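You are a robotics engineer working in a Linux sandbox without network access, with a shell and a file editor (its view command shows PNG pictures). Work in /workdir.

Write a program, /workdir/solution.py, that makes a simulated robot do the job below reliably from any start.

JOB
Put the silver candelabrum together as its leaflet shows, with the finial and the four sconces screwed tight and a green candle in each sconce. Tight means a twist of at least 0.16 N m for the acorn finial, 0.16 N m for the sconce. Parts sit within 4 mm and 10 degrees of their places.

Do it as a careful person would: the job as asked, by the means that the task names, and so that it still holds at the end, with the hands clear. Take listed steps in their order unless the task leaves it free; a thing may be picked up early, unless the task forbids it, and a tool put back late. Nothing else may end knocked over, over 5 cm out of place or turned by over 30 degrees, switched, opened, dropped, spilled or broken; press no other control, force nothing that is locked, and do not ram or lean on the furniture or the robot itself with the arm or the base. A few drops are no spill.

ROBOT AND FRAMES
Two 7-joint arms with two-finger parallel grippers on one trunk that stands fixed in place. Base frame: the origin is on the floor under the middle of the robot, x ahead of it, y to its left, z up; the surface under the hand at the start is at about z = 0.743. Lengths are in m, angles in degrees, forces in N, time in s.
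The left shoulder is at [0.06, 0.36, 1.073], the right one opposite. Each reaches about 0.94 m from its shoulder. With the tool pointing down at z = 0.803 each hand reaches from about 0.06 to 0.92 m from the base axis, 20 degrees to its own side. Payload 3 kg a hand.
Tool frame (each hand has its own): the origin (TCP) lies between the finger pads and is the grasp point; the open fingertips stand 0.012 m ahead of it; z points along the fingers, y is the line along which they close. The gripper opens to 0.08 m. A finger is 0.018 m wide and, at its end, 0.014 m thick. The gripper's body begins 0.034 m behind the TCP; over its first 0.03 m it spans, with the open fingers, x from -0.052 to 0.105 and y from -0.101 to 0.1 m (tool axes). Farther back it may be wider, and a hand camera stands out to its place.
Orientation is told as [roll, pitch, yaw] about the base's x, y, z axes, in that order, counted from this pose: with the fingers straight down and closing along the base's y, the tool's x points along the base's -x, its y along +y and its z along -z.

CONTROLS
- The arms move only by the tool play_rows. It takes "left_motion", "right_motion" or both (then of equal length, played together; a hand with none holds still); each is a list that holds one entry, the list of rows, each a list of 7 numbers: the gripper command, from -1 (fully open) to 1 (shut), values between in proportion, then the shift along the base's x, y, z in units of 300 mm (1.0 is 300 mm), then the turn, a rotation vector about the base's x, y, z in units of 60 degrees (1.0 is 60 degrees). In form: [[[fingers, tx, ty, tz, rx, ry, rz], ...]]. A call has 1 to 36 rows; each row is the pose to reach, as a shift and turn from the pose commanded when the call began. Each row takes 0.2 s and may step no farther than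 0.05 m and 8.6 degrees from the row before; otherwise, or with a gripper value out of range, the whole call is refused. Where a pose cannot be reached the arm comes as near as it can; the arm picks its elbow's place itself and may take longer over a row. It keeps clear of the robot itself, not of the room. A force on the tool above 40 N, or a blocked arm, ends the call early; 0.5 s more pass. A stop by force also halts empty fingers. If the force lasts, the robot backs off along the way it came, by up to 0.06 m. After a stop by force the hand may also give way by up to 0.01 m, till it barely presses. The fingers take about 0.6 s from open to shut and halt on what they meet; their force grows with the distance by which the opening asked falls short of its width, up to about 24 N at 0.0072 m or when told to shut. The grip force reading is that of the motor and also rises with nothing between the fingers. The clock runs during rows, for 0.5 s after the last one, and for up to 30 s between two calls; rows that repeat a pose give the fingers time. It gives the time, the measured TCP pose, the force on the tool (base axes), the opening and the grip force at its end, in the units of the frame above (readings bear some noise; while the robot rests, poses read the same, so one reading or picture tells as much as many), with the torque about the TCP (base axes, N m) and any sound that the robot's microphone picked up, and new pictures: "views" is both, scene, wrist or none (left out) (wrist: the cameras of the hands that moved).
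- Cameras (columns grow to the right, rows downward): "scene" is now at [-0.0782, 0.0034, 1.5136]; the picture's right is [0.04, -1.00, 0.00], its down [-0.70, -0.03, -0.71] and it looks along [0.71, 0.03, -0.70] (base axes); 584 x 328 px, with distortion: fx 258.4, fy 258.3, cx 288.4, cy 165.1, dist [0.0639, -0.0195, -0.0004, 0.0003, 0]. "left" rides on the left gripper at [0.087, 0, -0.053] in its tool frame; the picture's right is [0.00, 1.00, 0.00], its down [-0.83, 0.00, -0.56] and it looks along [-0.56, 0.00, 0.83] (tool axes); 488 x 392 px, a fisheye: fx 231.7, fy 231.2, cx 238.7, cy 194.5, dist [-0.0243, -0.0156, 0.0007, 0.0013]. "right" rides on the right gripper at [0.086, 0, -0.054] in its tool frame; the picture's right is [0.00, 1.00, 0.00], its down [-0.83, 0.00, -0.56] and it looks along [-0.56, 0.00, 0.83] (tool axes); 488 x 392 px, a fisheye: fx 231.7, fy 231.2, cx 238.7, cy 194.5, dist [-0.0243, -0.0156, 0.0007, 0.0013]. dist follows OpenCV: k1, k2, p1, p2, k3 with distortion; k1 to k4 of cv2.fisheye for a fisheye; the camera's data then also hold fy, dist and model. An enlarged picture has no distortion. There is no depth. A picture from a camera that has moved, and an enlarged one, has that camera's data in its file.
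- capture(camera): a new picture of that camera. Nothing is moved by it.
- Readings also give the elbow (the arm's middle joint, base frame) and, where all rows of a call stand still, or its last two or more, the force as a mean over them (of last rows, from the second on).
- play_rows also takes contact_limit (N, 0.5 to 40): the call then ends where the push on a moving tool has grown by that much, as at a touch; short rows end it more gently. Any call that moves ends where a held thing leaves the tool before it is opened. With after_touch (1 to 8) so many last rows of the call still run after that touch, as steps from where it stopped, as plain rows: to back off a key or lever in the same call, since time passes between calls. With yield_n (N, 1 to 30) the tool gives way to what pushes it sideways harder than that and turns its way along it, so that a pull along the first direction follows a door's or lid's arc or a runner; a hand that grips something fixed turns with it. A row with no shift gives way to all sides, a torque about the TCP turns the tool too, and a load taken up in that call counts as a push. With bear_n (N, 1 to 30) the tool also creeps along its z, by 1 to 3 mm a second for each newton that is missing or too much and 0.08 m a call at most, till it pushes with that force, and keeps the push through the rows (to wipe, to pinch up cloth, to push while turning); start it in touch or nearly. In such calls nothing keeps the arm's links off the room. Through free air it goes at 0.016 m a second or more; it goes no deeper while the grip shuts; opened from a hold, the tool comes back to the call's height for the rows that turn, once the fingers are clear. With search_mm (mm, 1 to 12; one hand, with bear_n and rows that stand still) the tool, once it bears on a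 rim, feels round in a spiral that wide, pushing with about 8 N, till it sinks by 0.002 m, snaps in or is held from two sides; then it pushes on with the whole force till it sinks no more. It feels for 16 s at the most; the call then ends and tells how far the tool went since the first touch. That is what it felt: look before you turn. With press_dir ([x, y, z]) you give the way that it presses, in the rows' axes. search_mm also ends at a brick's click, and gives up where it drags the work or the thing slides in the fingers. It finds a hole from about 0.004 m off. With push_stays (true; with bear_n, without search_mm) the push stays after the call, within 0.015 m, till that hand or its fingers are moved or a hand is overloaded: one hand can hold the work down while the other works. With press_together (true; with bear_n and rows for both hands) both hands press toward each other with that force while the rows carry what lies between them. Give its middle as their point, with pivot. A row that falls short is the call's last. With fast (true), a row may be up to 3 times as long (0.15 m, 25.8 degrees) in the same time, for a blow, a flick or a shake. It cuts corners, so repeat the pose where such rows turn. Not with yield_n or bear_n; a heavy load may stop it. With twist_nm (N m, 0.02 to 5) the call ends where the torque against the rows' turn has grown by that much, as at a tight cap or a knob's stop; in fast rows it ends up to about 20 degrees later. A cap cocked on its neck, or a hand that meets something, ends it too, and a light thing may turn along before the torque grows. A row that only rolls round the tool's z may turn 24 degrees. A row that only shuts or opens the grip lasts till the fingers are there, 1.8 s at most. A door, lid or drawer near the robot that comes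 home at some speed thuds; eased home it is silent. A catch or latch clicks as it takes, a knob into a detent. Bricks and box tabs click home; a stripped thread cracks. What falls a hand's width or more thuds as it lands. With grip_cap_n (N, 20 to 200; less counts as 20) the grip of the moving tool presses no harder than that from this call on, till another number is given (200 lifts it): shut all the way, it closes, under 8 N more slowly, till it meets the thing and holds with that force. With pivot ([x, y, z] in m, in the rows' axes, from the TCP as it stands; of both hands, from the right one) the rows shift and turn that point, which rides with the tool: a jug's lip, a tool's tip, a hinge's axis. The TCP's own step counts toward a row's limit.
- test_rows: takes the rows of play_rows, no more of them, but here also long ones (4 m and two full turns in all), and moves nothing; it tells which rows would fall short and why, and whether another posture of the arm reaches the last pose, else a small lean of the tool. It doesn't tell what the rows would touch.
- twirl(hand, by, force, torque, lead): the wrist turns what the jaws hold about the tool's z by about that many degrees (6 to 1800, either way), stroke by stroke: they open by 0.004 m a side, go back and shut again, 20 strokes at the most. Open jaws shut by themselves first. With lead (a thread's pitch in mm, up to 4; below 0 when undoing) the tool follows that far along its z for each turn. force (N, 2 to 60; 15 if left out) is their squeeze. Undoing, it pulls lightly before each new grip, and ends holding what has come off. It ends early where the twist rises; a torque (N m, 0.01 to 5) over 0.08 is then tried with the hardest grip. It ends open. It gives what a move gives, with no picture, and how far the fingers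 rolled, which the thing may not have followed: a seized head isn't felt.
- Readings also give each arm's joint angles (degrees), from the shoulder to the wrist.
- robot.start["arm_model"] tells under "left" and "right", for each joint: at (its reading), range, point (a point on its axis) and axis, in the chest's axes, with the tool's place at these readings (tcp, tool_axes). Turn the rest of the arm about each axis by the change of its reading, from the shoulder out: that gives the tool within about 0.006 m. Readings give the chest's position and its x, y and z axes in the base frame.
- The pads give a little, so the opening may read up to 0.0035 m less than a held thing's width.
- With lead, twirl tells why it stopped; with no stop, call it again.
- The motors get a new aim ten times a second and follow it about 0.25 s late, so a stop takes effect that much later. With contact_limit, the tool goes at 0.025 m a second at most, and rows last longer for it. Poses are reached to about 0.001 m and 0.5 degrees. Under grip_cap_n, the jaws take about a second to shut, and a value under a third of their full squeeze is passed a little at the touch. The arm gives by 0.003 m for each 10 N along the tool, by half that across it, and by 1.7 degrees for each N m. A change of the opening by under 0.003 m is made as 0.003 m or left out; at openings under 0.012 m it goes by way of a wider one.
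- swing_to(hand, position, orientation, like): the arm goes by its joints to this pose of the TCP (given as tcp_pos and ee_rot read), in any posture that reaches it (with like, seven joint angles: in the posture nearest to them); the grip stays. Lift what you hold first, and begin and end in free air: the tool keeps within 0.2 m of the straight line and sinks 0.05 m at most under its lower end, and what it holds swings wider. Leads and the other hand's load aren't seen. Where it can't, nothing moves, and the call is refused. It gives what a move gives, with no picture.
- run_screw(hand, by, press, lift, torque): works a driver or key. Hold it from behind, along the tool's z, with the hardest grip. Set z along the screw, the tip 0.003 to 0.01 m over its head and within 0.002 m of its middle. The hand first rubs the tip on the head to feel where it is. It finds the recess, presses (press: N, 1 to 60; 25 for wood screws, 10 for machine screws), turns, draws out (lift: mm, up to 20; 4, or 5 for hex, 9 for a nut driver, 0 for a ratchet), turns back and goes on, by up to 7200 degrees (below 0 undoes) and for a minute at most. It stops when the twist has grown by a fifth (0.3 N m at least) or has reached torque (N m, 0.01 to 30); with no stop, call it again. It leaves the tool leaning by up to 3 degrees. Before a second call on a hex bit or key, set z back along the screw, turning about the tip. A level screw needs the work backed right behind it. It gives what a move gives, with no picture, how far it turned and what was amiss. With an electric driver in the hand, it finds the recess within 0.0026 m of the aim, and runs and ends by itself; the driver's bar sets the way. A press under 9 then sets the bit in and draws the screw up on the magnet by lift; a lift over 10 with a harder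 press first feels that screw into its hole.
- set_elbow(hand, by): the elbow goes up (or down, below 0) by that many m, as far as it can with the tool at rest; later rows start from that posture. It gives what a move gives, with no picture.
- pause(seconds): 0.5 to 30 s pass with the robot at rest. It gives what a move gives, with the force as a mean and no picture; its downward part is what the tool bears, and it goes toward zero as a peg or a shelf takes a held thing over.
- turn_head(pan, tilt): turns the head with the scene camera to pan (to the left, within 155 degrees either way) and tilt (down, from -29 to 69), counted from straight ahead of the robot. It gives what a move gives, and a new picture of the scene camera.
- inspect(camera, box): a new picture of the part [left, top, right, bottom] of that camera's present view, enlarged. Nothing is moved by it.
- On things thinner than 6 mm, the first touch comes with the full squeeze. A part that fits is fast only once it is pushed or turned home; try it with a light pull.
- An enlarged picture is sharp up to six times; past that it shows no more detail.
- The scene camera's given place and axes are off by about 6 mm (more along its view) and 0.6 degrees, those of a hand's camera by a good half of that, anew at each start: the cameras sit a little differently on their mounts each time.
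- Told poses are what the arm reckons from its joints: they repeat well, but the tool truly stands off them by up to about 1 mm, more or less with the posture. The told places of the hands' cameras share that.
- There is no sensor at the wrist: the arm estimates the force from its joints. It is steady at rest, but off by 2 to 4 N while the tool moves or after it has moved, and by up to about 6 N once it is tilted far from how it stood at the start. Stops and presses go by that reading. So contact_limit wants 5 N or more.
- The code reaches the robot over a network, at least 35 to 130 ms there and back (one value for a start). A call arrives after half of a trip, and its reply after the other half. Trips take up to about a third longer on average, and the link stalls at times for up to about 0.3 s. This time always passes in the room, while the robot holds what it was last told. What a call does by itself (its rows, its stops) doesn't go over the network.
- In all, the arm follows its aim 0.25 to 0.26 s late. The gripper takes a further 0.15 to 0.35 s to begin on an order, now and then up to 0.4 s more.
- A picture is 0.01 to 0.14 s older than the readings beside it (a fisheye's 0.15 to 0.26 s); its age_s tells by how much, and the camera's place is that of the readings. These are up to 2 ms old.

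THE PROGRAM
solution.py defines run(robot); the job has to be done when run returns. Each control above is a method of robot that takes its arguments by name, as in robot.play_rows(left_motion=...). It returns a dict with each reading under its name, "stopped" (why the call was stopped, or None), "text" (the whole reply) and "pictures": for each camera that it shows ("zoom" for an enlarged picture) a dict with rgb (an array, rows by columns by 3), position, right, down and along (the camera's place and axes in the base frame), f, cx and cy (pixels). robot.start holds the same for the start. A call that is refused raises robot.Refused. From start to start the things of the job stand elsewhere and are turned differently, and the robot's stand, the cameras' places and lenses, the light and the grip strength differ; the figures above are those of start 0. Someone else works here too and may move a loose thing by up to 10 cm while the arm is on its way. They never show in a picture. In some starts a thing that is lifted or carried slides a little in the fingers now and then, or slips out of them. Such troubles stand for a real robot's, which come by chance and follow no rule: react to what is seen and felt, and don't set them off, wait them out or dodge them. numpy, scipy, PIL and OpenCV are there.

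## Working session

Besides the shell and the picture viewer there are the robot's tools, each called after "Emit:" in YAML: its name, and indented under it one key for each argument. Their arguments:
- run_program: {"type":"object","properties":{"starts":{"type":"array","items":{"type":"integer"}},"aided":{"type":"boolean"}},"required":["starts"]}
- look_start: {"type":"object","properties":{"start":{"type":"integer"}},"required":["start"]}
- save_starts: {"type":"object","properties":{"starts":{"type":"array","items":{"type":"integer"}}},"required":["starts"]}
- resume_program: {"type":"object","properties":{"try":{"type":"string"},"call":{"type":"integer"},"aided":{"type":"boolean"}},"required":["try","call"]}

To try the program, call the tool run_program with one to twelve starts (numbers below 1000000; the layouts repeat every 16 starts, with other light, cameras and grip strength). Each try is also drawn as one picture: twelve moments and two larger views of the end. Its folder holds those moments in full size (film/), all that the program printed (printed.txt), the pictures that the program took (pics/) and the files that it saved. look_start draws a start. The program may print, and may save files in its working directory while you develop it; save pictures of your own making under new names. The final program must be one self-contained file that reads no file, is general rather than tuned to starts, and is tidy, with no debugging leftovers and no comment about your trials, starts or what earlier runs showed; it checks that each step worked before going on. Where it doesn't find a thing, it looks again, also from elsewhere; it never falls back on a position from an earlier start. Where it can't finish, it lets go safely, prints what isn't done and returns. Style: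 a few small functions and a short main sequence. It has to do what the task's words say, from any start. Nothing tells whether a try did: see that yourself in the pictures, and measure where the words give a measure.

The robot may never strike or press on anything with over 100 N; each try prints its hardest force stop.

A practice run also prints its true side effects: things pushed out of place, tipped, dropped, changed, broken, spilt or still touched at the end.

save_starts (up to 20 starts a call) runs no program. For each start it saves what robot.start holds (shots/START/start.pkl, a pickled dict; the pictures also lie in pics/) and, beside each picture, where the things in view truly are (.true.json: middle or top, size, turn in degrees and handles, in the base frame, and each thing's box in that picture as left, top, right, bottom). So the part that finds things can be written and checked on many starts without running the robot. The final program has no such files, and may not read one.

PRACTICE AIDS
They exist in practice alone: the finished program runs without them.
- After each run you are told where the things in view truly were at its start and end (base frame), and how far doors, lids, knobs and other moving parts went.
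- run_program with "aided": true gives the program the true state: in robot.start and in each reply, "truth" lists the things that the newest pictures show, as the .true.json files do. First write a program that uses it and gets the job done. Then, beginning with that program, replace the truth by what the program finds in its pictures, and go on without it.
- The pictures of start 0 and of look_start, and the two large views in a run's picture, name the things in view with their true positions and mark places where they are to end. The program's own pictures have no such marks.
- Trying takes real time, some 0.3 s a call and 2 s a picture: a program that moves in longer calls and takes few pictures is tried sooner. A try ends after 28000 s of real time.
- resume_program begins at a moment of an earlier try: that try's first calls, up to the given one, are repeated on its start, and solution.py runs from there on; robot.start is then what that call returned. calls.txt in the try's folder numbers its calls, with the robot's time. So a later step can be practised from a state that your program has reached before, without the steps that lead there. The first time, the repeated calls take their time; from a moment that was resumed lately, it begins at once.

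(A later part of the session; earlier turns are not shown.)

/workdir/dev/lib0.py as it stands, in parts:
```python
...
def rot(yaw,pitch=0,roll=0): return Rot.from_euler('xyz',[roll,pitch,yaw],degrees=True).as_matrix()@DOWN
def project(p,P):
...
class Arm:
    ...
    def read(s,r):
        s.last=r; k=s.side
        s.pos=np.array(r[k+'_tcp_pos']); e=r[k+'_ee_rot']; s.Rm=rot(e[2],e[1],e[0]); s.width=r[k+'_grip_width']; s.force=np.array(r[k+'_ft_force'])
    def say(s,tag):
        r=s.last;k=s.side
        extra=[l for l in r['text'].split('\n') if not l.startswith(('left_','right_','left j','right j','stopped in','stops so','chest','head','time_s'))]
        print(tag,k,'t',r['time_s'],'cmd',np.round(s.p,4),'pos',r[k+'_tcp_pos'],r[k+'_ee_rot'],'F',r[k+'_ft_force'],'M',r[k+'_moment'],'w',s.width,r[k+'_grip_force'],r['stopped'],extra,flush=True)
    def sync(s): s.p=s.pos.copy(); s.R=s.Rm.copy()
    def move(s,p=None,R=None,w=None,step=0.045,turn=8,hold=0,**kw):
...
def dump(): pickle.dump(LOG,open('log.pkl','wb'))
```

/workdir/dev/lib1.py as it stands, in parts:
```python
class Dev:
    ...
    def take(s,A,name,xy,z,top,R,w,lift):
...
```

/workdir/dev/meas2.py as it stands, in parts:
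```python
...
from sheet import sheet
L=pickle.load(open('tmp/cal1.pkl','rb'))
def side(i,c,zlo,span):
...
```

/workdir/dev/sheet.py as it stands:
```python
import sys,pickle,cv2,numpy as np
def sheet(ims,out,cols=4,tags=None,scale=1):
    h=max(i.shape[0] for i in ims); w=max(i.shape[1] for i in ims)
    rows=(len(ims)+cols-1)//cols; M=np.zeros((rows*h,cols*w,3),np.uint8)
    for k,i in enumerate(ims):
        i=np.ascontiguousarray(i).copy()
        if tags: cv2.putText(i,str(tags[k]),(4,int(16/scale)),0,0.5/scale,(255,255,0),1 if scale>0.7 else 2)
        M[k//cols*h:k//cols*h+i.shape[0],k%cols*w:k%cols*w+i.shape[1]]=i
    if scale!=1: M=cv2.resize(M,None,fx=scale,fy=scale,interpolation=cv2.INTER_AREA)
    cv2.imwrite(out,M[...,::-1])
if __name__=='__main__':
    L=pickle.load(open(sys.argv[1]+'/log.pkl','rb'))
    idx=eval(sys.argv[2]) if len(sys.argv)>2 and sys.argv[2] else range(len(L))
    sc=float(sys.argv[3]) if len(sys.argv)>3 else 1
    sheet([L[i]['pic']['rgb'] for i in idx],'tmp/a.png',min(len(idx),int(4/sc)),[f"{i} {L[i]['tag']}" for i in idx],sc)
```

```bash
cd /workdir; head -72 runs/008_start1/printed.txt | cut -c1-220; python3 dev/sheet.py runs/008_start1 "" 0.8
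```

```text
time_s: 233.8
left_tcp_pos: [0.6898, 0.1405, 0.8878]
left_ee_rot: [0.0, -0.4, -176.5]
left_ft_force: [-0.4, 0.2, 0.2]
left_mean force: [-0.4, 0.21, 0.26]
left_moment: [0.03, -0.01, -0.05]
left_grip_width: 0.0395
left_grip_force: 0.0
left_joint angles: [-9.5, 38.3, 33.2, 98.4, -25.6, 51.5, -142.0]
left_elbow: [0.3141, 0.3569, 1.278]
right_tcp_pos: [0.4498, -0.4501, 1.0503]
right_ee_rot: [0.0, 0.1, 0.0]
right_ft_force: [-0.6, 2.3, 0.1]
right_mean force: [-0.55, 2.3, 0.08]
right_moment: [-0.13, 0.0, 0.08]
right_grip_width: 0.08
right_grip_force: 0.0
right_joint angles: [-0.3, -25.0, -12.2, 147.0, -6.1, 57.7, -8.1]
right_elbow: [0.0001, -0.3768, 1.394]
chest position: [-0.0, 0.0001, 1.0731]
chest axes: [[1.0, 0.0, 0.0], [0.0, 1.0, 0.0], [0.0, 0.0, 1.0]]
head pan, tilt: [2.6, 44.0]
free 0 -176.5 [0.02, -0.01, -0.05] [-0.4  0.2  0.2] None []
free 0 -176.5 [0.02, -0.01, -0.05] [-0.4  0.3  0.3] None []
free 0 -176.5 [0.02, -0.01, -0.05] [-0.4  0.2  0.3] None []
free -60 -116.2 [0.05, -0.07, -0.21] [-0.7 -0.4  0.5] None []
free 0 -116.7 [0.0, -0.08, -0.2] [-0.7 -0.1  0.4] None []
free 0 -116.7 [0.0, -0.08, -0.2] [-0.7 -0.1  0.4] None []
free -60 -55.9 [0.02, -0.04, -0.15] [-0.4  0.2  0.8] None []
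free 20 -76.8 [0.02, 0.03, -0.16] [-0.4 -0.1 -0.2] None []
free 0 -76.5 [0.02, 0.03, -0.17] [-0.4 -0.1 -0.2] None []
free 0 -76.5 [0.02, 0.03, -0.17] [-0.5 -0.2 -0.3] None []
free 2 -78.4 [0.05, 0.05, -0.14] [-0.3 -0.3 -0.2] None []
free 2 -80.4 [0.03, 0.0, -0.15] [-0.4 -0.2 -0.1] None []
free 2 -82.3 [0.01, -0.02, -0.17] [-0.5  0.  -0.5] None []
free -2 -80.5 [-0.01, -0.08, -0.16] [-0.5  0.2 -0.3] None []
free -2 -78.6 [-0.04, -0.04, -0.14] [-0.4  0.7  0.1] None []
free 2 -80.4 [-0.02, -0.02, -0.15] [-0.3  0.4  0.2] None []
free 2 -82.3 [0.02, -0.04, -0.11] [-0.3  0.3  0.4] None []
free 20 -102.6 [0.04, 0.06, -0.01] [ 0.5  0.  -0.1] None []
free 20 -122.7 [0.06, -0.02, -0.12] [-0.7  0.3 -0.2] None []
free 20 -142.6 [0.02, -0.02, -0.12] [-0.6  0.1  0.1] None []
grip -142.5 [-0.05, 0.0, -0.08] [ 0.  -0.4  0.2] None []
   where finial [0.69, 0.141, 0.89] -104.0 0
   where foot [0.69, 0.141, 0.811] -90.0 0
step -142.6 [-0.08, -0.01, 0.16] [ 0.3 -0.5  0.1] None []
step -143.0 [0.13, 0.04, 0.16] [-0.1 -0.4  0.2] None []
step -143.6 [-0.05, 0.04, 0.19] [ 0.  -0.6  0.2] None []
step -143.7 [0.11, 0.04, 0.2] [-1.2  0.3  1.1] None []
   where finial [0.69, 0.141, 0.89] -106.0 0
   where foot [0.69, 0.141, 0.811] -90.0 0
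step -144.2 [-0.03, -0.03, 0.26] [-1.4  0.4  0.8] None []
step -144.7 [-0.03, 0.0, 0.15] [ 0.1 -0.9  0.2] None []
step -145.2 [0.21, 0.03, 0.17] [-1.5  0.1  1.3] None []
step -145.6 [0.2, 0.0, 0.23] [-1.9  0.3  1.4] None []
   where finial [0.69, 0.141, 0.89] -108.0 0
   where foot [0.69, 0.141, 0.811] -90.0 0
step -147.8 [0.02, 0.02, 0.3] [-0.9 -0.7  0.4] None []
step -149.7 [0.16, 0.04, 0.31] [-0.3 -1.3  0.5] None []
step -151.4 [0.12, 0.03, 0.37] [-0.6 -1.2  0.2] None []
step -153.4 [0.07, 0.03, 0.38] [ 0.4 -1.1  0.1] None []
   where finial [0.69, 0.141, 0.89] -115.0 0
   where foot [0.69, 0.141, 0.811] -90.0 0
open -154.5 [0.09, -0.05, -0.15] [-0.2 -0.7  0. ] None []
   where foot [0.69, 0.141, 0.811] -90.0 0
[0.62969592 0.08039592]
   where pan [0.68, -0.009, 0.746] -95.0 0
at pan right t 275.5 cmd [ 0.68   -0.0097  0.7548] pos [0.68, -0.0099, 0.7551] [-0.1, 0.1, 90.0] F [-0.8, 1.0, 1.4] M [-0.01, -0.17, 0.17] w 0.07 0.1 None []
   where pan [0.68, -0.009, 0.746] -95.0 0
grip right t 277.2 cmd [ 0.68   -0.0097  0.7548] pos [0.6799, -0.0099, 0.7551] [-0.1, 0.1, 90.0] F [-0.7, 0.9, 1.4] M [-0.01, -0.17, 0.17] w 0.0469 35.0 None []
lift right t 279.9 cmd [ 0.68   -0.0097  0.9348] pos [0.6803, -0.0099, 0.9348] [-0.1, 0.1, 90.0] F [-1.5, 0.5, 0.3] M [-0.01, -0.09, 0.05] w 0.0469 34.9 None []
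   TRUE drip pan [0.564, 0.035, 0.746] -100.0 0 [0.741, 0.751]
```

View /workdir/tmp/a.png

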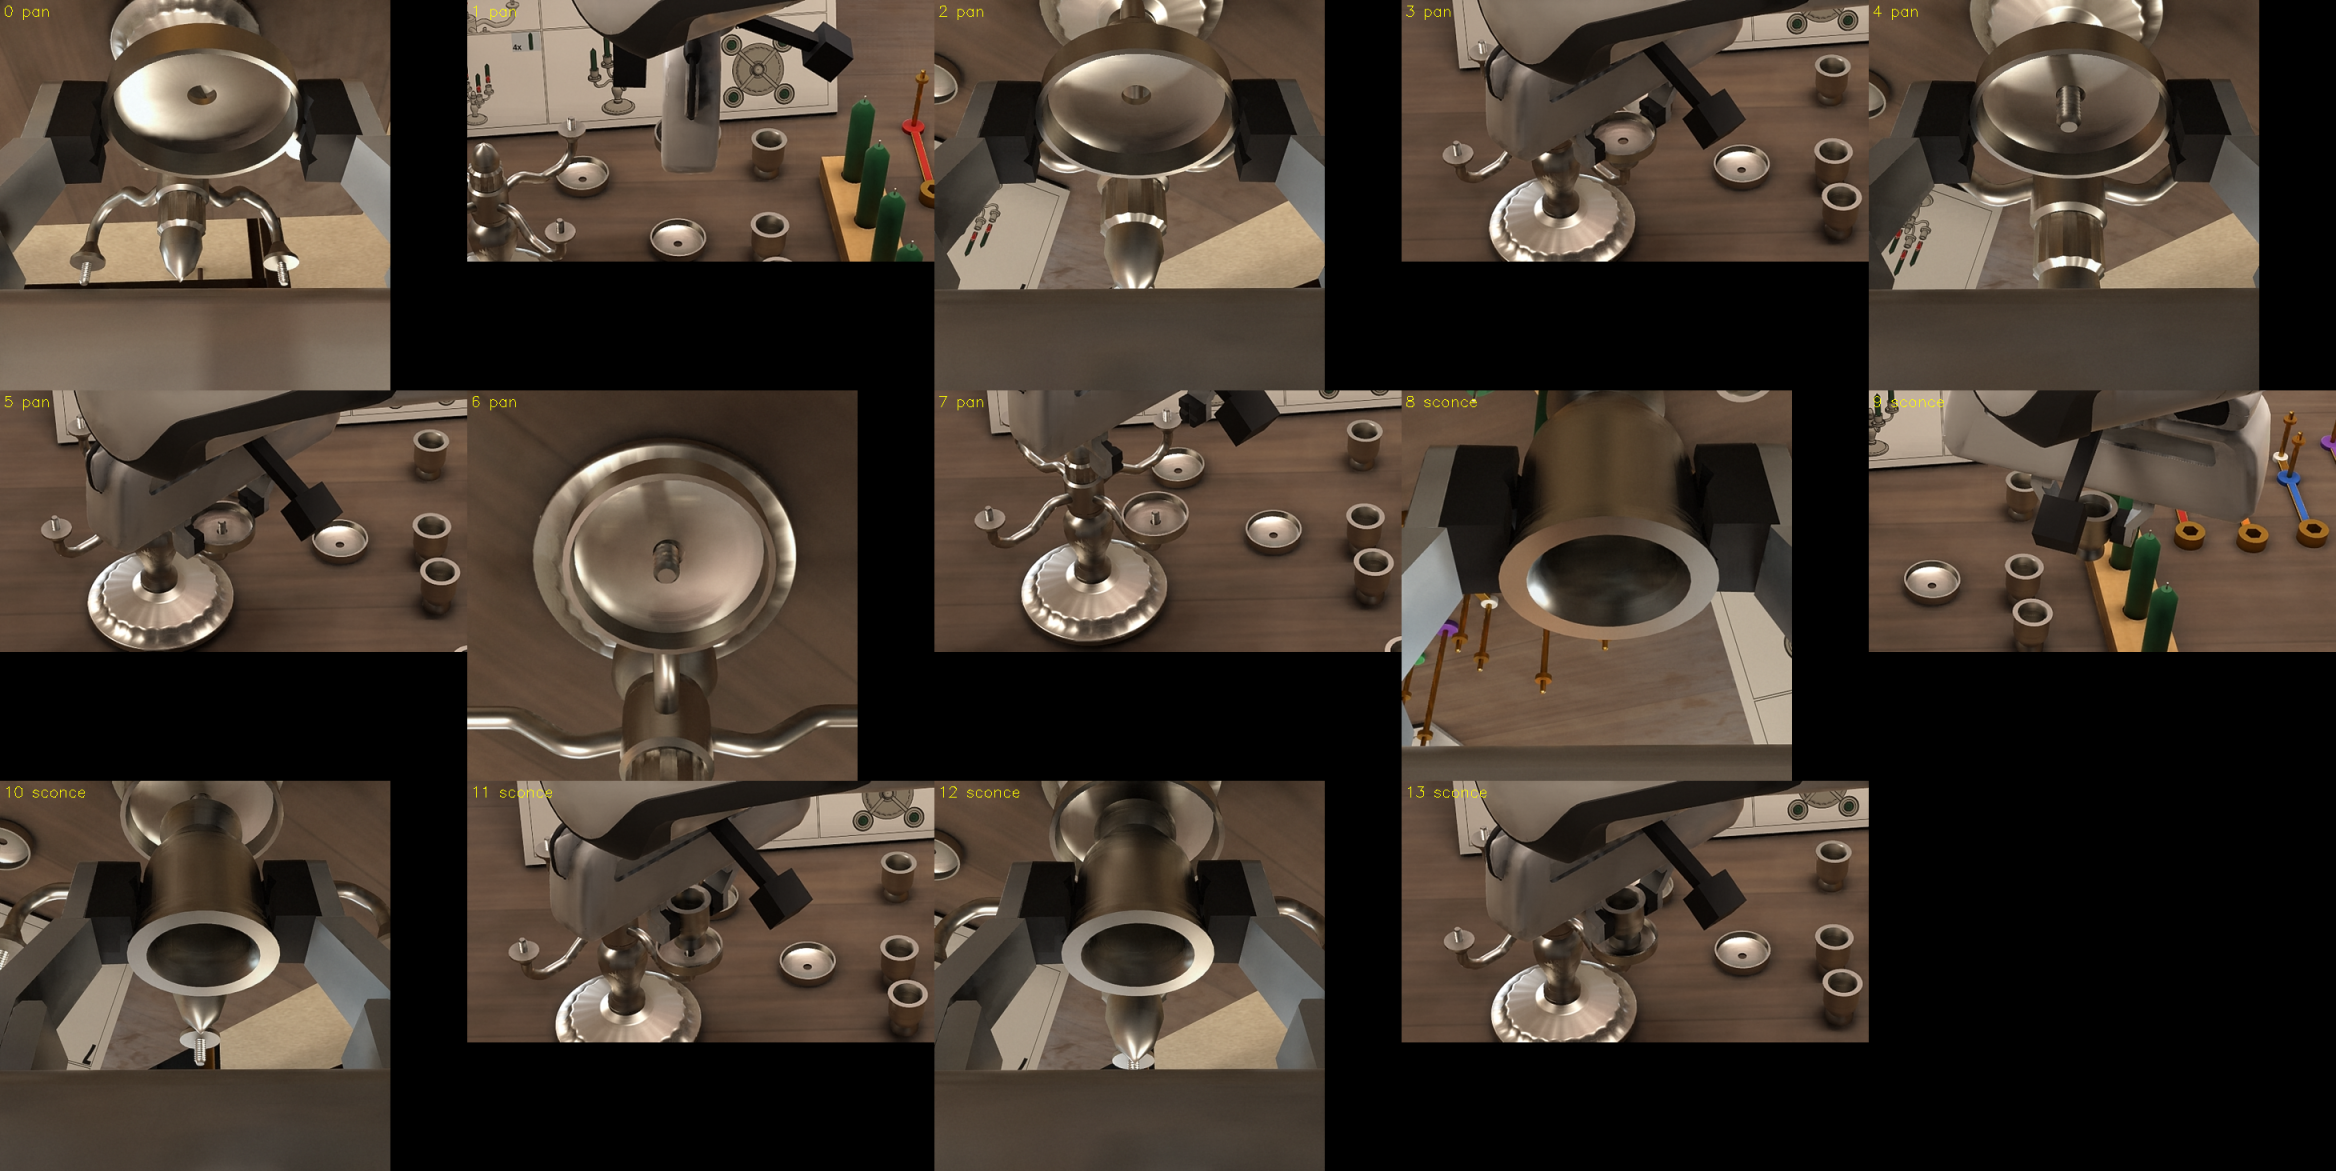

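```bash
cd /workdir; tail -2 runs/008_start1/calls.txt; cat > dev/e5.py <<'EOF'
def run(robot):
  try:
    robot.start.update(robot.pause(seconds=0.5))
    D=Dev(robot); z0=0.7413; L=D.L; Rr=D.R
    def P(xy,h): return np.array([xy[0],xy[1],z0+h])
    def turn(A,a,**k): return A.move(R=Rot.from_euler('z',-a,degrees=True).as_matrix()@A.R,**k)
    def tq(A,tag): print(tag,A.last[A.side+'_ee_rot'][2],A.last[A.side+'_moment'],A.force,A.last['stopped'],[l for l in A.last['text'].split('\n') if 'heard' in l])
    def snap(*a,**k): D.snap(Rr,*a,**k)
    stud=Rr.p[:2].copy()
    for i in range(3):
        t=time.time()
        Rr.read(robot.twirl(hand='right',by=1800,force=15,torque=0.25,lead=1)); Rr.sync(); Rr.say('twirl'); print(time.time()-t); snap('sconce',Rr.pos,4,['sconce','foot'])
        if Rr.last['stopped']: break
    Rr.g=0.1; tq(Rr,'open'); Rr.move(R=rot(60)); tq(Rr,'open'); Rr.move(w=0)
    for i in range(5):
        turn(Rr,1); tq(Rr,'step')
    snap('sconce',Rr.pos,4,['sconce','foot'])
    Rr.move(w=0.05); tq(Rr,'open'); Rr.move(P(stud,.25))
    Rr.move([.655,-.1787,z0+.25],rot(-20))
    c,_=D.take(Rr,'candle',[.655,-.1787],z0+.085,z0+.11,rot(-20),0.045,.2); snap('candle',Rr.pos-[0,0,.03],3,['candle'])
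    Rr.move(P(stud,.285),rot(45)); Rr.move(P(stud,.08+.181),hold=2); Rr.say('over');snap('candle',Rr.pos-[0,0,.03],3,['candle','sconce'])
    Rr.move(P(stud,.08+.14),contact_limit=10,step=.002,hold=2); Rr.say('on');snap('candle',Rr.pos-[0,0,.03],3,['candle','foot'])
    Rr.move(w=.045); Rr.move(P(stud,.3)); snap('candle',P(stud,.2),4,['candle','foot'])
    Rr.move([.6,-.2,z0+.3],rot(110)); Rr.move([.6,-.2,z0+.25],rot(200)); 
    Rr.move([.85,-.09,z0+.14],rot(200,35),hold=2); Rr.say('far'); print(Rr.last['text'])
    for tilt in(10,20,30,40):
      for x in (.86,.88,.9,.91):
        d=np.array([x,-.085,z0+.028])-Rr.p; v=Rot.from_matrix(rot(200,tilt)@Rr.R.T).as_rotvec(degrees=True)
        r=robot.test_rows(right_motion=[[[0,*(d/.3).tolist(),*(v/60).tolist()]]]); print(tilt,x,r['text'])
    print(r)
  finally: dump()
EOF
cat dev/lib0.py dev/lib1.py dev/e5.py > solution.py
```

```text
153 306.7 s inspect
154 306.8 s inspect
```

Emit:
resume_program:
  try: "008_start1"
  call: 154
  aided: true

```text
start 1: the program ran to its end; ended at 441 s after 60 calls; force stops 0; side effects: none; picture: runs/009_start1/film.png
truly, at the start (base frame, m): candelabrum foot middle [0.702, 0.118, 0.811], turned -90.0 degrees; baluster stem middle [0.602, 0.221, 0.776], turned -75.0 degrees; four-armed branch middle [0.775, 0.286, 0.763], turned -91.0 degrees; drip pan middle [0.564, 0.035, 0.746], turned -100.0 degrees; green candle middle [0.655, -0.178, 0.796], turned -84.0 degrees; drip pan middle [0.68, -0.009, 0.746], turned -95.0 degrees; green candle middle [0.715, -0.172, 0.796], turned -84.0 degrees; drip pan middle [0.765, -0.005, 0.746], turned -76.0 degrees; green candle middle [0.775, -0.166, 0.796], turned -84.0 degrees; drip pan middle [0.849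, 0.082, 0.746], turned -122.0 degrees; green candle middle [0.834, -0.16, 0.796], turned -84.0 degrees; acorn finial middle [0.572, 0.322, 0.76], turned -93.0 degrees; sconce middle [0.6, -0.106, 0.76], turned -77.0 degrees; sconce middle [0.697, -0.086, 0.76], turned -96.0 degrees; sconce middle [0.752, -0.081, 0.76], turned -48.0 degrees; sconce middle [0.867, -0.085, 0.76], turned -76.0 degrees
truly, at the end (base frame, m): candelabrum foot middle [0.69, 0.139, 0.811], turned -91.0 degrees; baluster stem middle [0.69, 0.139, 0.806], turned -77.0 degrees; four-armed branch middle [0.69, 0.139, 0.863], turned -91.0 degrees; drip pan middle [0.564, 0.035, 0.746], turned -100.0 degrees; green candle middle [0.629, 0.081, 0.945], turned -19.0 degrees; drip pan middle [0.628, 0.08, 0.882], turned -141.0 degrees; green candle middle [0.715, -0.172, 0.796], turned -84.0 degrees; drip pan middle [0.765, -0.005, 0.746], turned -76.0 degrees; green candle middle [0.775, -0.166, 0.796], turned -84.0 degrees; drip pan middle [0.849, 0.082, 0.746], turned -122.0 degrees; green candle middle [0.834, -0.16, 0.796], turned -84.0 degrees; acorn finial middle [0.69, 0.139, 0.89], turned -115.0 degrees; sconce middle [0.629, 0.08, 0.898], turned -20.0 degrees; sconce middle [0.697, -0.086, 0.76], turned -96.0 degrees; sconce middle [0.752, -0.081, 0.76], turned -48.0 degrees; sconce middle [0.867, -0.085, 0.76], turned -76.0 degrees
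 no clear posture reaches the last pose from here)', 'right hand would fall short': 'row 1 (row 1: the arm is stretched; short by 0.004 m and 0.0 degrees; no clear posture reaches the last pose from here)', 'truth': [{'name': 'candelabrum foot', 'centre': [0.69, 0.139, 0.811], 'size': [0.12, 0.12, 0.141], 'yaw': -91.0, 'tilt': 0, 'foot_top_z': [0.741, 0.882]}, {'name': 'baluster stem', 'centre': [0.69, 0.139, 0.806], 'size': [0.039, 0.039, 0.07], 'yaw': -77.0, 'tilt': 0, 'foot_top_z': [0.771, 0.841]}, {'name': 'four-armed branch', 'centre': [0.69, 0.139, 0.863], 'size': [0.142, 0.142, 0.05], 'yaw': -91.0, 'tilt': 0, 'foot_top_z': [0.838, 0.888]}, {'name': 'drip pan', 'centre': [0.564, 0.035, 0.746], 'size': [0.048, 0.048, 0.01], 'yaw': -100.0, 'tilt': 0, 'foot_top_z': [0.741, 0.751]}, {'name': 'green candle', 'centre': [0.629, 0.081, 0.945], 'size': [0.02, 0.019, 0.1], 'yaw': -19.0, 'tilt': 0, 'foot_top_z': [0.895, 0.995]}, {'name': 'drip pan', 'centre': [0.628, 0.08, 0.882], 'size': [0.048, 0.048, 0.01], 'yaw': -141.0, 'tilt': 0, 'foot_top_z': [0.877, 0.887]}, {'name': 'green candle', 'centre': [0.715, -0.172, 0.796], 'size': [0.02, 0.019, 0.1], 'yaw': -84.0, 'tilt': 0, 'foot_top_z': [0.746, 0.846]}, {'name': 'drip pan', 'centre': [0.765, -0.005, 0.746], 'size': [0.048, 0.048, 0.01], 'yaw': -76.0, 'tilt': 0, 'foot_top_z': [0.741, 0.751]}, {'name': 'green candle', 'centre': [0.775, -0.166, 0.796], 'size': [0.02, 0.019, 0.1], 'yaw': -84.0, 'tilt': 0, 'foot_top_z': [0.746, 0.846]}, {'name': 'drip pan', 'centre': [0.849, 0.082, 0.746], 'size': [0.048, 0.048, 0.01], 'yaw': -122.0, 'tilt': 0, 'foot_top_z': [0.741, 0.751]}, {'name': 'green candle', 'centre': [0.834, -0.16, 0.796], 'size': [0.02, 0.019, 0.1], 'yaw': -84.0, 'tilt': 0, 'foot_top_z': [0.746, 0.846]}, {'name': 'acorn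 finial', 'centre': [0.69, 0.139, 0.89], 'size': [0.026, 0.025, 0.038], 'yaw': -115.0, 'tilt': 0, 'foot_top_z': [0.871, 0.909]}, {'name': 'sconce', 'centre': [0.629, 0.08, 0.898], 'size': [0.03, 0.029, 0.038], 'yaw': -20.0, 'tilt': 0, 'foot_top_z': [0.879, 0.917]}, {'name': 'sconce', 'centre': [0.697, -0.086, 0.76], 'size': [0.03, 0.029, 0.038], 'yaw': -96.0, 'tilt': 0, 'foot_top_z': [0.741, 0.779]}, {'name': 'sconce', 'centre': [0.752, -0.081, 0.76], 'size': [0.03, 0.029, 0.038], 'yaw': -48.0, 'tilt': 0, 'foot_top_z': [0.741, 0.779]}, {'name': 'sconce', 'centre': [0.867, -0.085, 0.76], 'size': [0.03, 0.029, 0.038], 'yaw': -76.0, 'tilt': 0, 'foot_top_z': [0.741, 0.779]}], 'pictures': {}}
```

```bash
cd /workdir; head -42 runs/009_start1/printed.txt | cut -c1-320; python3 dev/sheet.py runs/009_start1 "" 0.8
```

```text
twirl right t 373.9 cmd [0.6295 0.0795 0.908 ] pos [0.6295, 0.0795, 0.908] [-0.1, -0.6, -76.2] F [-1.9, 1.7, 1.2] M [-0.18, -0.24, 0.18] w 0.047 0.1 None ['fingers rolled: 1020.0', 'strokes: 7']
76.14372420310974
   TRUE candelabrum foot [0.69, 0.14, 0.811] -91.0 0 [0.741, 0.882]
   TRUE sconce [0.629, 0.08, 0.898] 45.0 0 [0.879, 0.917]
twirl right t 400.6 cmd [0.6295 0.0793 0.908 ] pos [0.6295, 0.0793, 0.908] [0.0, 0.5, 92.1] F [0.5, 0.4, 0.2] M [0.13, -0.02, 0.05] w 0.0468 0.0 the twist at the wrist rose to the torque asked for ['fingers rolled: 53.0', 'strokes: 2', 'stopped: the twist at the wrist rose to the torque asked for']
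29.823336839675903
   TRUE candelabrum foot [0.69, 0.139, 0.811] -91.0 0 [0.741, 0.882]
   TRUE sconce [0.629, 0.08, 0.898] -16.0 0 [0.879, 0.917]
open 92.1 [0.13, -0.02, 0.05] [0.5 0.4 0.2] the twist at the wrist rose to the torque asked for []
open 59.9 [0.0, -0.14, 0.1] [-0.6  0.9  0.8] None []
step 59.5 [-0.1, -0.11, 0.4] [-0.5  0.5  1. ] None []
step 58.5 [-0.11, 0.0, 0.33] [0.  1.  0.1] None []
step 57.5 [-0.04, -0.06, 0.39] [0.  1.8 0.1] None []
step 56.6 [-0.05, -0.08, 0.44] [-0.1  1.5  0. ] None []
step 55.7 [-0.05, -0.08, 0.53] [0.1 1.3 0. ] None []
   TRUE candelabrum foot [0.69, 0.139, 0.811] -91.0 0 [0.741, 0.882]
   TRUE sconce [0.629, 0.08, 0.898] -20.0 0 [0.879, 0.917]
open 55.1 [-0.09, -0.08, 0.14] [ 0.1  1.4 -0.2] None []
   where candle [0.655, -0.178, 0.796] -84.0 0
at candle right t 417.6 cmd [ 0.655  -0.1787  0.8263] pos [0.6545, -0.1789, 0.8258] [-0.2, 0.0, -20.1] F [-1.2, 1.4, 2.3] M [0.01, -0.17, 0.14] w 0.0454 0.1 None []
   where candle [0.655, -0.178, 0.796] -84.0 0
grip right t 418.9 cmd [ 0.655  -0.1787  0.8263] pos [0.6544, -0.1789, 0.8259] [-0.2, 0.0, -20.1] F [-1.2, 1.5, 2.4] M [0.0, -0.17, 0.13] w 0.0198 35.1 None []
lift right t 422.0 cmd [ 0.655  -0.1787  1.0263] pos [0.6545, -0.1788, 1.0262] [-0.2, 0.0, -20.1] F [-1.5, 1.8, 0.6] M [-0.09, -0.21, 0.06] w 0.0198 34.8 None []
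   TRUE green candle [0.655, -0.179, 0.996] -84.0 0 [0.946, 1.046]
   TRUE green candle [0.715, -0.172, 0.796] -84.0 0 [0.746, 0.846]
   TRUE green candle [0.775, -0.166, 0.796] -84.0 0 [0.746, 0.846]
over right t 425.6 cmd [0.6299 0.0801 1.0023] pos [0.6294, 0.0798, 1.0023] [0.2, 0.1, 44.7] F [-0.8, 1.2, 0.7] M [-0.02, -0.04, 0.11] w 0.0198 34.9 None []
   TRUE green candle [0.629, 0.081, 0.972] -19.0 0 [0.922, 1.023]
   TRUE sconce [0.629, 0.08, 0.898] -20.0 0 [0.879, 0.917]
on right t 429.9 cmd [0.6293 0.0798 0.9748] pos [0.6293, 0.0798, 0.9748] [0.2, 0.1, 44.7] F [0.0, 1.4, 1.9] M [-0.03, 0.02, 0.1] w 0.0198 35.3 stopped in row 18 (right hand): the force on the tool changed by as much as was asked; the commanded pose now lies on the row's line, as far along as the tool got []
   TRUE candelabrum foot [0.69, 0.139, 0.811] -91.0 0 [0.741, 0.882]
   TRUE green candle [0.629, 0.081, 0.945] -19.0 0 [0.895, 0.995]
   TRUE candelabrum foot [0.69, 0.139, 0.811] -91.0 0 [0.741, 0.882]
   TRUE green candle [0.629, 0.081, 0.945] -19.0 0 [0.895, 0.995]
far right t 439.9 cmd [ 0.85   -0.09    0.8813] pos [0.8498, -0.0893, 0.8807] [-0.2, 34.9, -159.8] F [1.4, 0.2, 1.3] M [0.11, 0.26, 0.11] w 0.0448 0.2 None []
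time_s: 439.9
left_tcp_pos: [0.5008, 0.3996, 1.0498]
left_ee_rot: [-0.1, -0.2, -154.5]
left_ft_force: [-0.8, -1.2, 0.2]
left_mean force: [-0.84, -1.06, 0.13]
left_moment: [0.27, -0.09, -0.07]
left_grip_width: 0.0454
```

View /workdir/tmp/a.png

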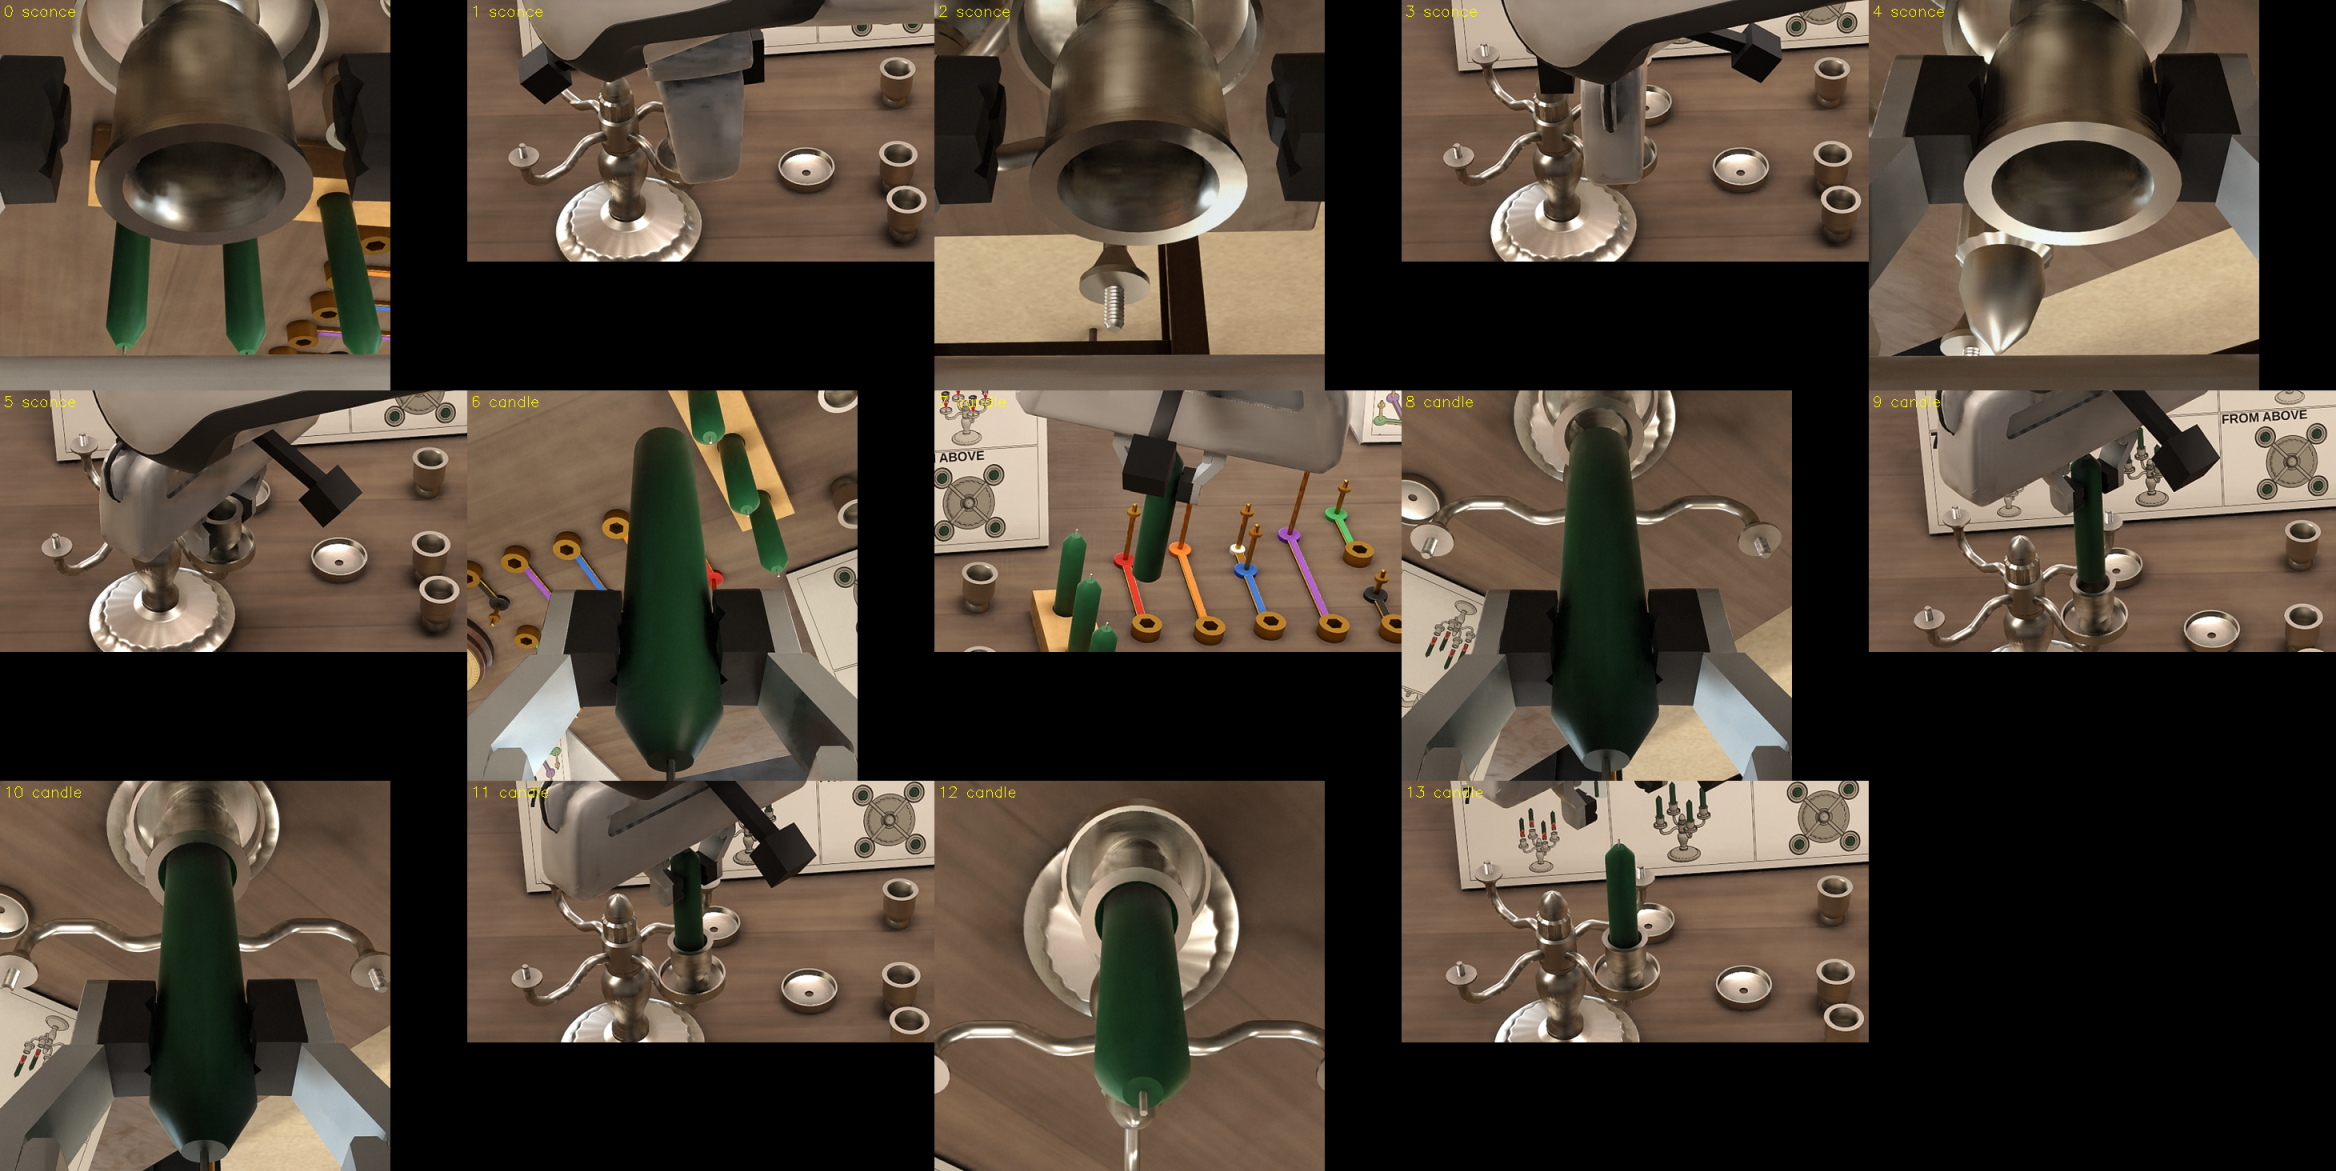

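```bash
cd /workdir; sed -n 43,76p runs/009_start1/printed.txt | cut -c1-260; cat > dev/meas3.py <<'EOF'
import sys; sys.path.insert(0,'dev')
from lib0 import *
from sheet import sheet
L=pickle.load(open('tmp/cal1.pkl','rb'))
def side(i,c,zlo,span,st):
    p=L[i]['pic']; c=np.array(c); u=np.array([1.,0,0])
    N=800; s=(np.arange(N)-N/2)*span/N; z=zlo+span-np.arange(N)*span/N; S,Z=np.meshgrid(s,z)
    uv=project(p,c+S.reshape(-1,1)*u*1e-3+Z.reshape(-1,1)*[0,0,1e-3]).astype(np.float32).reshape(N,N,2)
    im=cv2.remap(p['rgb'],uv,None,cv2.INTER_CUBIC); im=(255*(im/255.)**0.6).astype(np.uint8); o=im.copy()
    for v in range(-300,300,st):
        x=int(round(N/2+v*N/span)); cv2.line(o,(x,0),(x,N),(0,255,255),1); y=int(round((zlo+span-v)*N/span)); cv2.line(o,(0,y),(N,y),(0,255,255),1); cv2.putText(im,str(v),(2,y),0,.4,(0,255,255));cv2.putText(im,str(v),(x,N-4),0,.4,(0,255,255))
    return cv2.addWeighted(im,.8,o,.2,0)
c=[.5,-.12,1.0]
sheet([side(77,c,-30,260,20),side(78,c,-30,260,20),side(79,c,-20,100,10)],'tmp/b.png',3)
EOF
python3 dev/meas3.py
```

```text
left_grip_force: 0.1
left_joint angles: [-28.5, -17.8, 22.4, 139.7, 7.9, 57.3, -165.8]
left_elbow: [0.0537, 0.3209, 1.3971]
right_tcp_pos: [0.8498, -0.0893, 0.8807]
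right_ee_rot: [-0.2, 34.9, -159.8]
right_ft_force: [1.4, 0.2, 1.3]
right_mean force: [1.4, 0.86, 1.48]
right_moment: [0.11, 0.26, 0.11]
right_grip_width: 0.0448
right_grip_force: 0.2
right_joint angles: [10.0, 54.3, 10.5, 77.7, -18.7, 14.2, -170.0]
right_elbow: [0.3571, -0.2919, 1.192]
right joints allow a turn about the tool's z of: [330.0, -60.0]
chest position: [0.0001, 0.0001, 1.0731]
chest axes: [[1.0, 0.0, -0.0001], [0.0, 1.0, 0.0], [0.0001, 0.0, 1.0]]
head pan, tilt: [2.6, 44.0]
10 0.86 right hand would fall short: row 1 (row 1: the arm is stretched; short by 0.015 m and 3.0 degrees; no clear posture reaches the last pose from here)
10 0.88 right hand would fall short: row 1 (row 1: the arm is stretched; short by 0.032 m and 7.0 degrees; no clear posture reaches the last pose from here)
10 0.9 right hand would fall short: row 1 (row 1: the arm is stretched; short by 0.047 m and 9.0 degrees; no clear posture reaches the last pose from here)
10 0.91 right hand would fall short: row 1 (row 1: the arm is stretched; short by 0.054 m and 10.0 degrees; no clear posture reaches the last pose from here)
20 0.86 every row is in reach
20 0.88 right hand would fall short: row 1 (row 1: the arm is stretched; short by 0.008 m and 1.0 degrees; no clear posture reaches the last pose from here)
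20 0.9 right hand would fall short: row 1 (row 1: the arm is stretched; short by 0.03 m and 4.0 degrees; no clear posture reaches the last pose from here)
20 0.91 right hand would fall short: row 1 (row 1: the arm is stretched; short by 0.039 m and 5.0 degrees; no clear posture reaches the last pose from here)
30 0.86 every row is in reach
30 0.88 every row is in reach
30 0.9 right hand would fall short: row 1 (row 1: the arm is stretched; short by 0.007 m and 0.0 degrees; no clear posture reaches the last pose from here)
30 0.91 right hand would fall short: row 1 (row 1: the arm is stretched; short by 0.02 m and 1.0 degrees; no clear posture reaches the last pose from here)
40 0.86 every row is in reach
40 0.88 every row is in reach
40 0.9 every row is in reach
40 0.91 right hand would fall short: row 1 (row 1: the arm is stretched; short by 0.004 m and 0.0 degrees; no clear posture reaches the last pose from here)
{'stopped': None, 'text': 'right hand would fall short: row 1 (row 1: the arm is stretched; short by 0.004 m and 0.0 degrees; no clear posture reaches the last pose from here)', 'right hand would fall short': 'row 1 (row 1: the arm is stretched; short by 0.004
```

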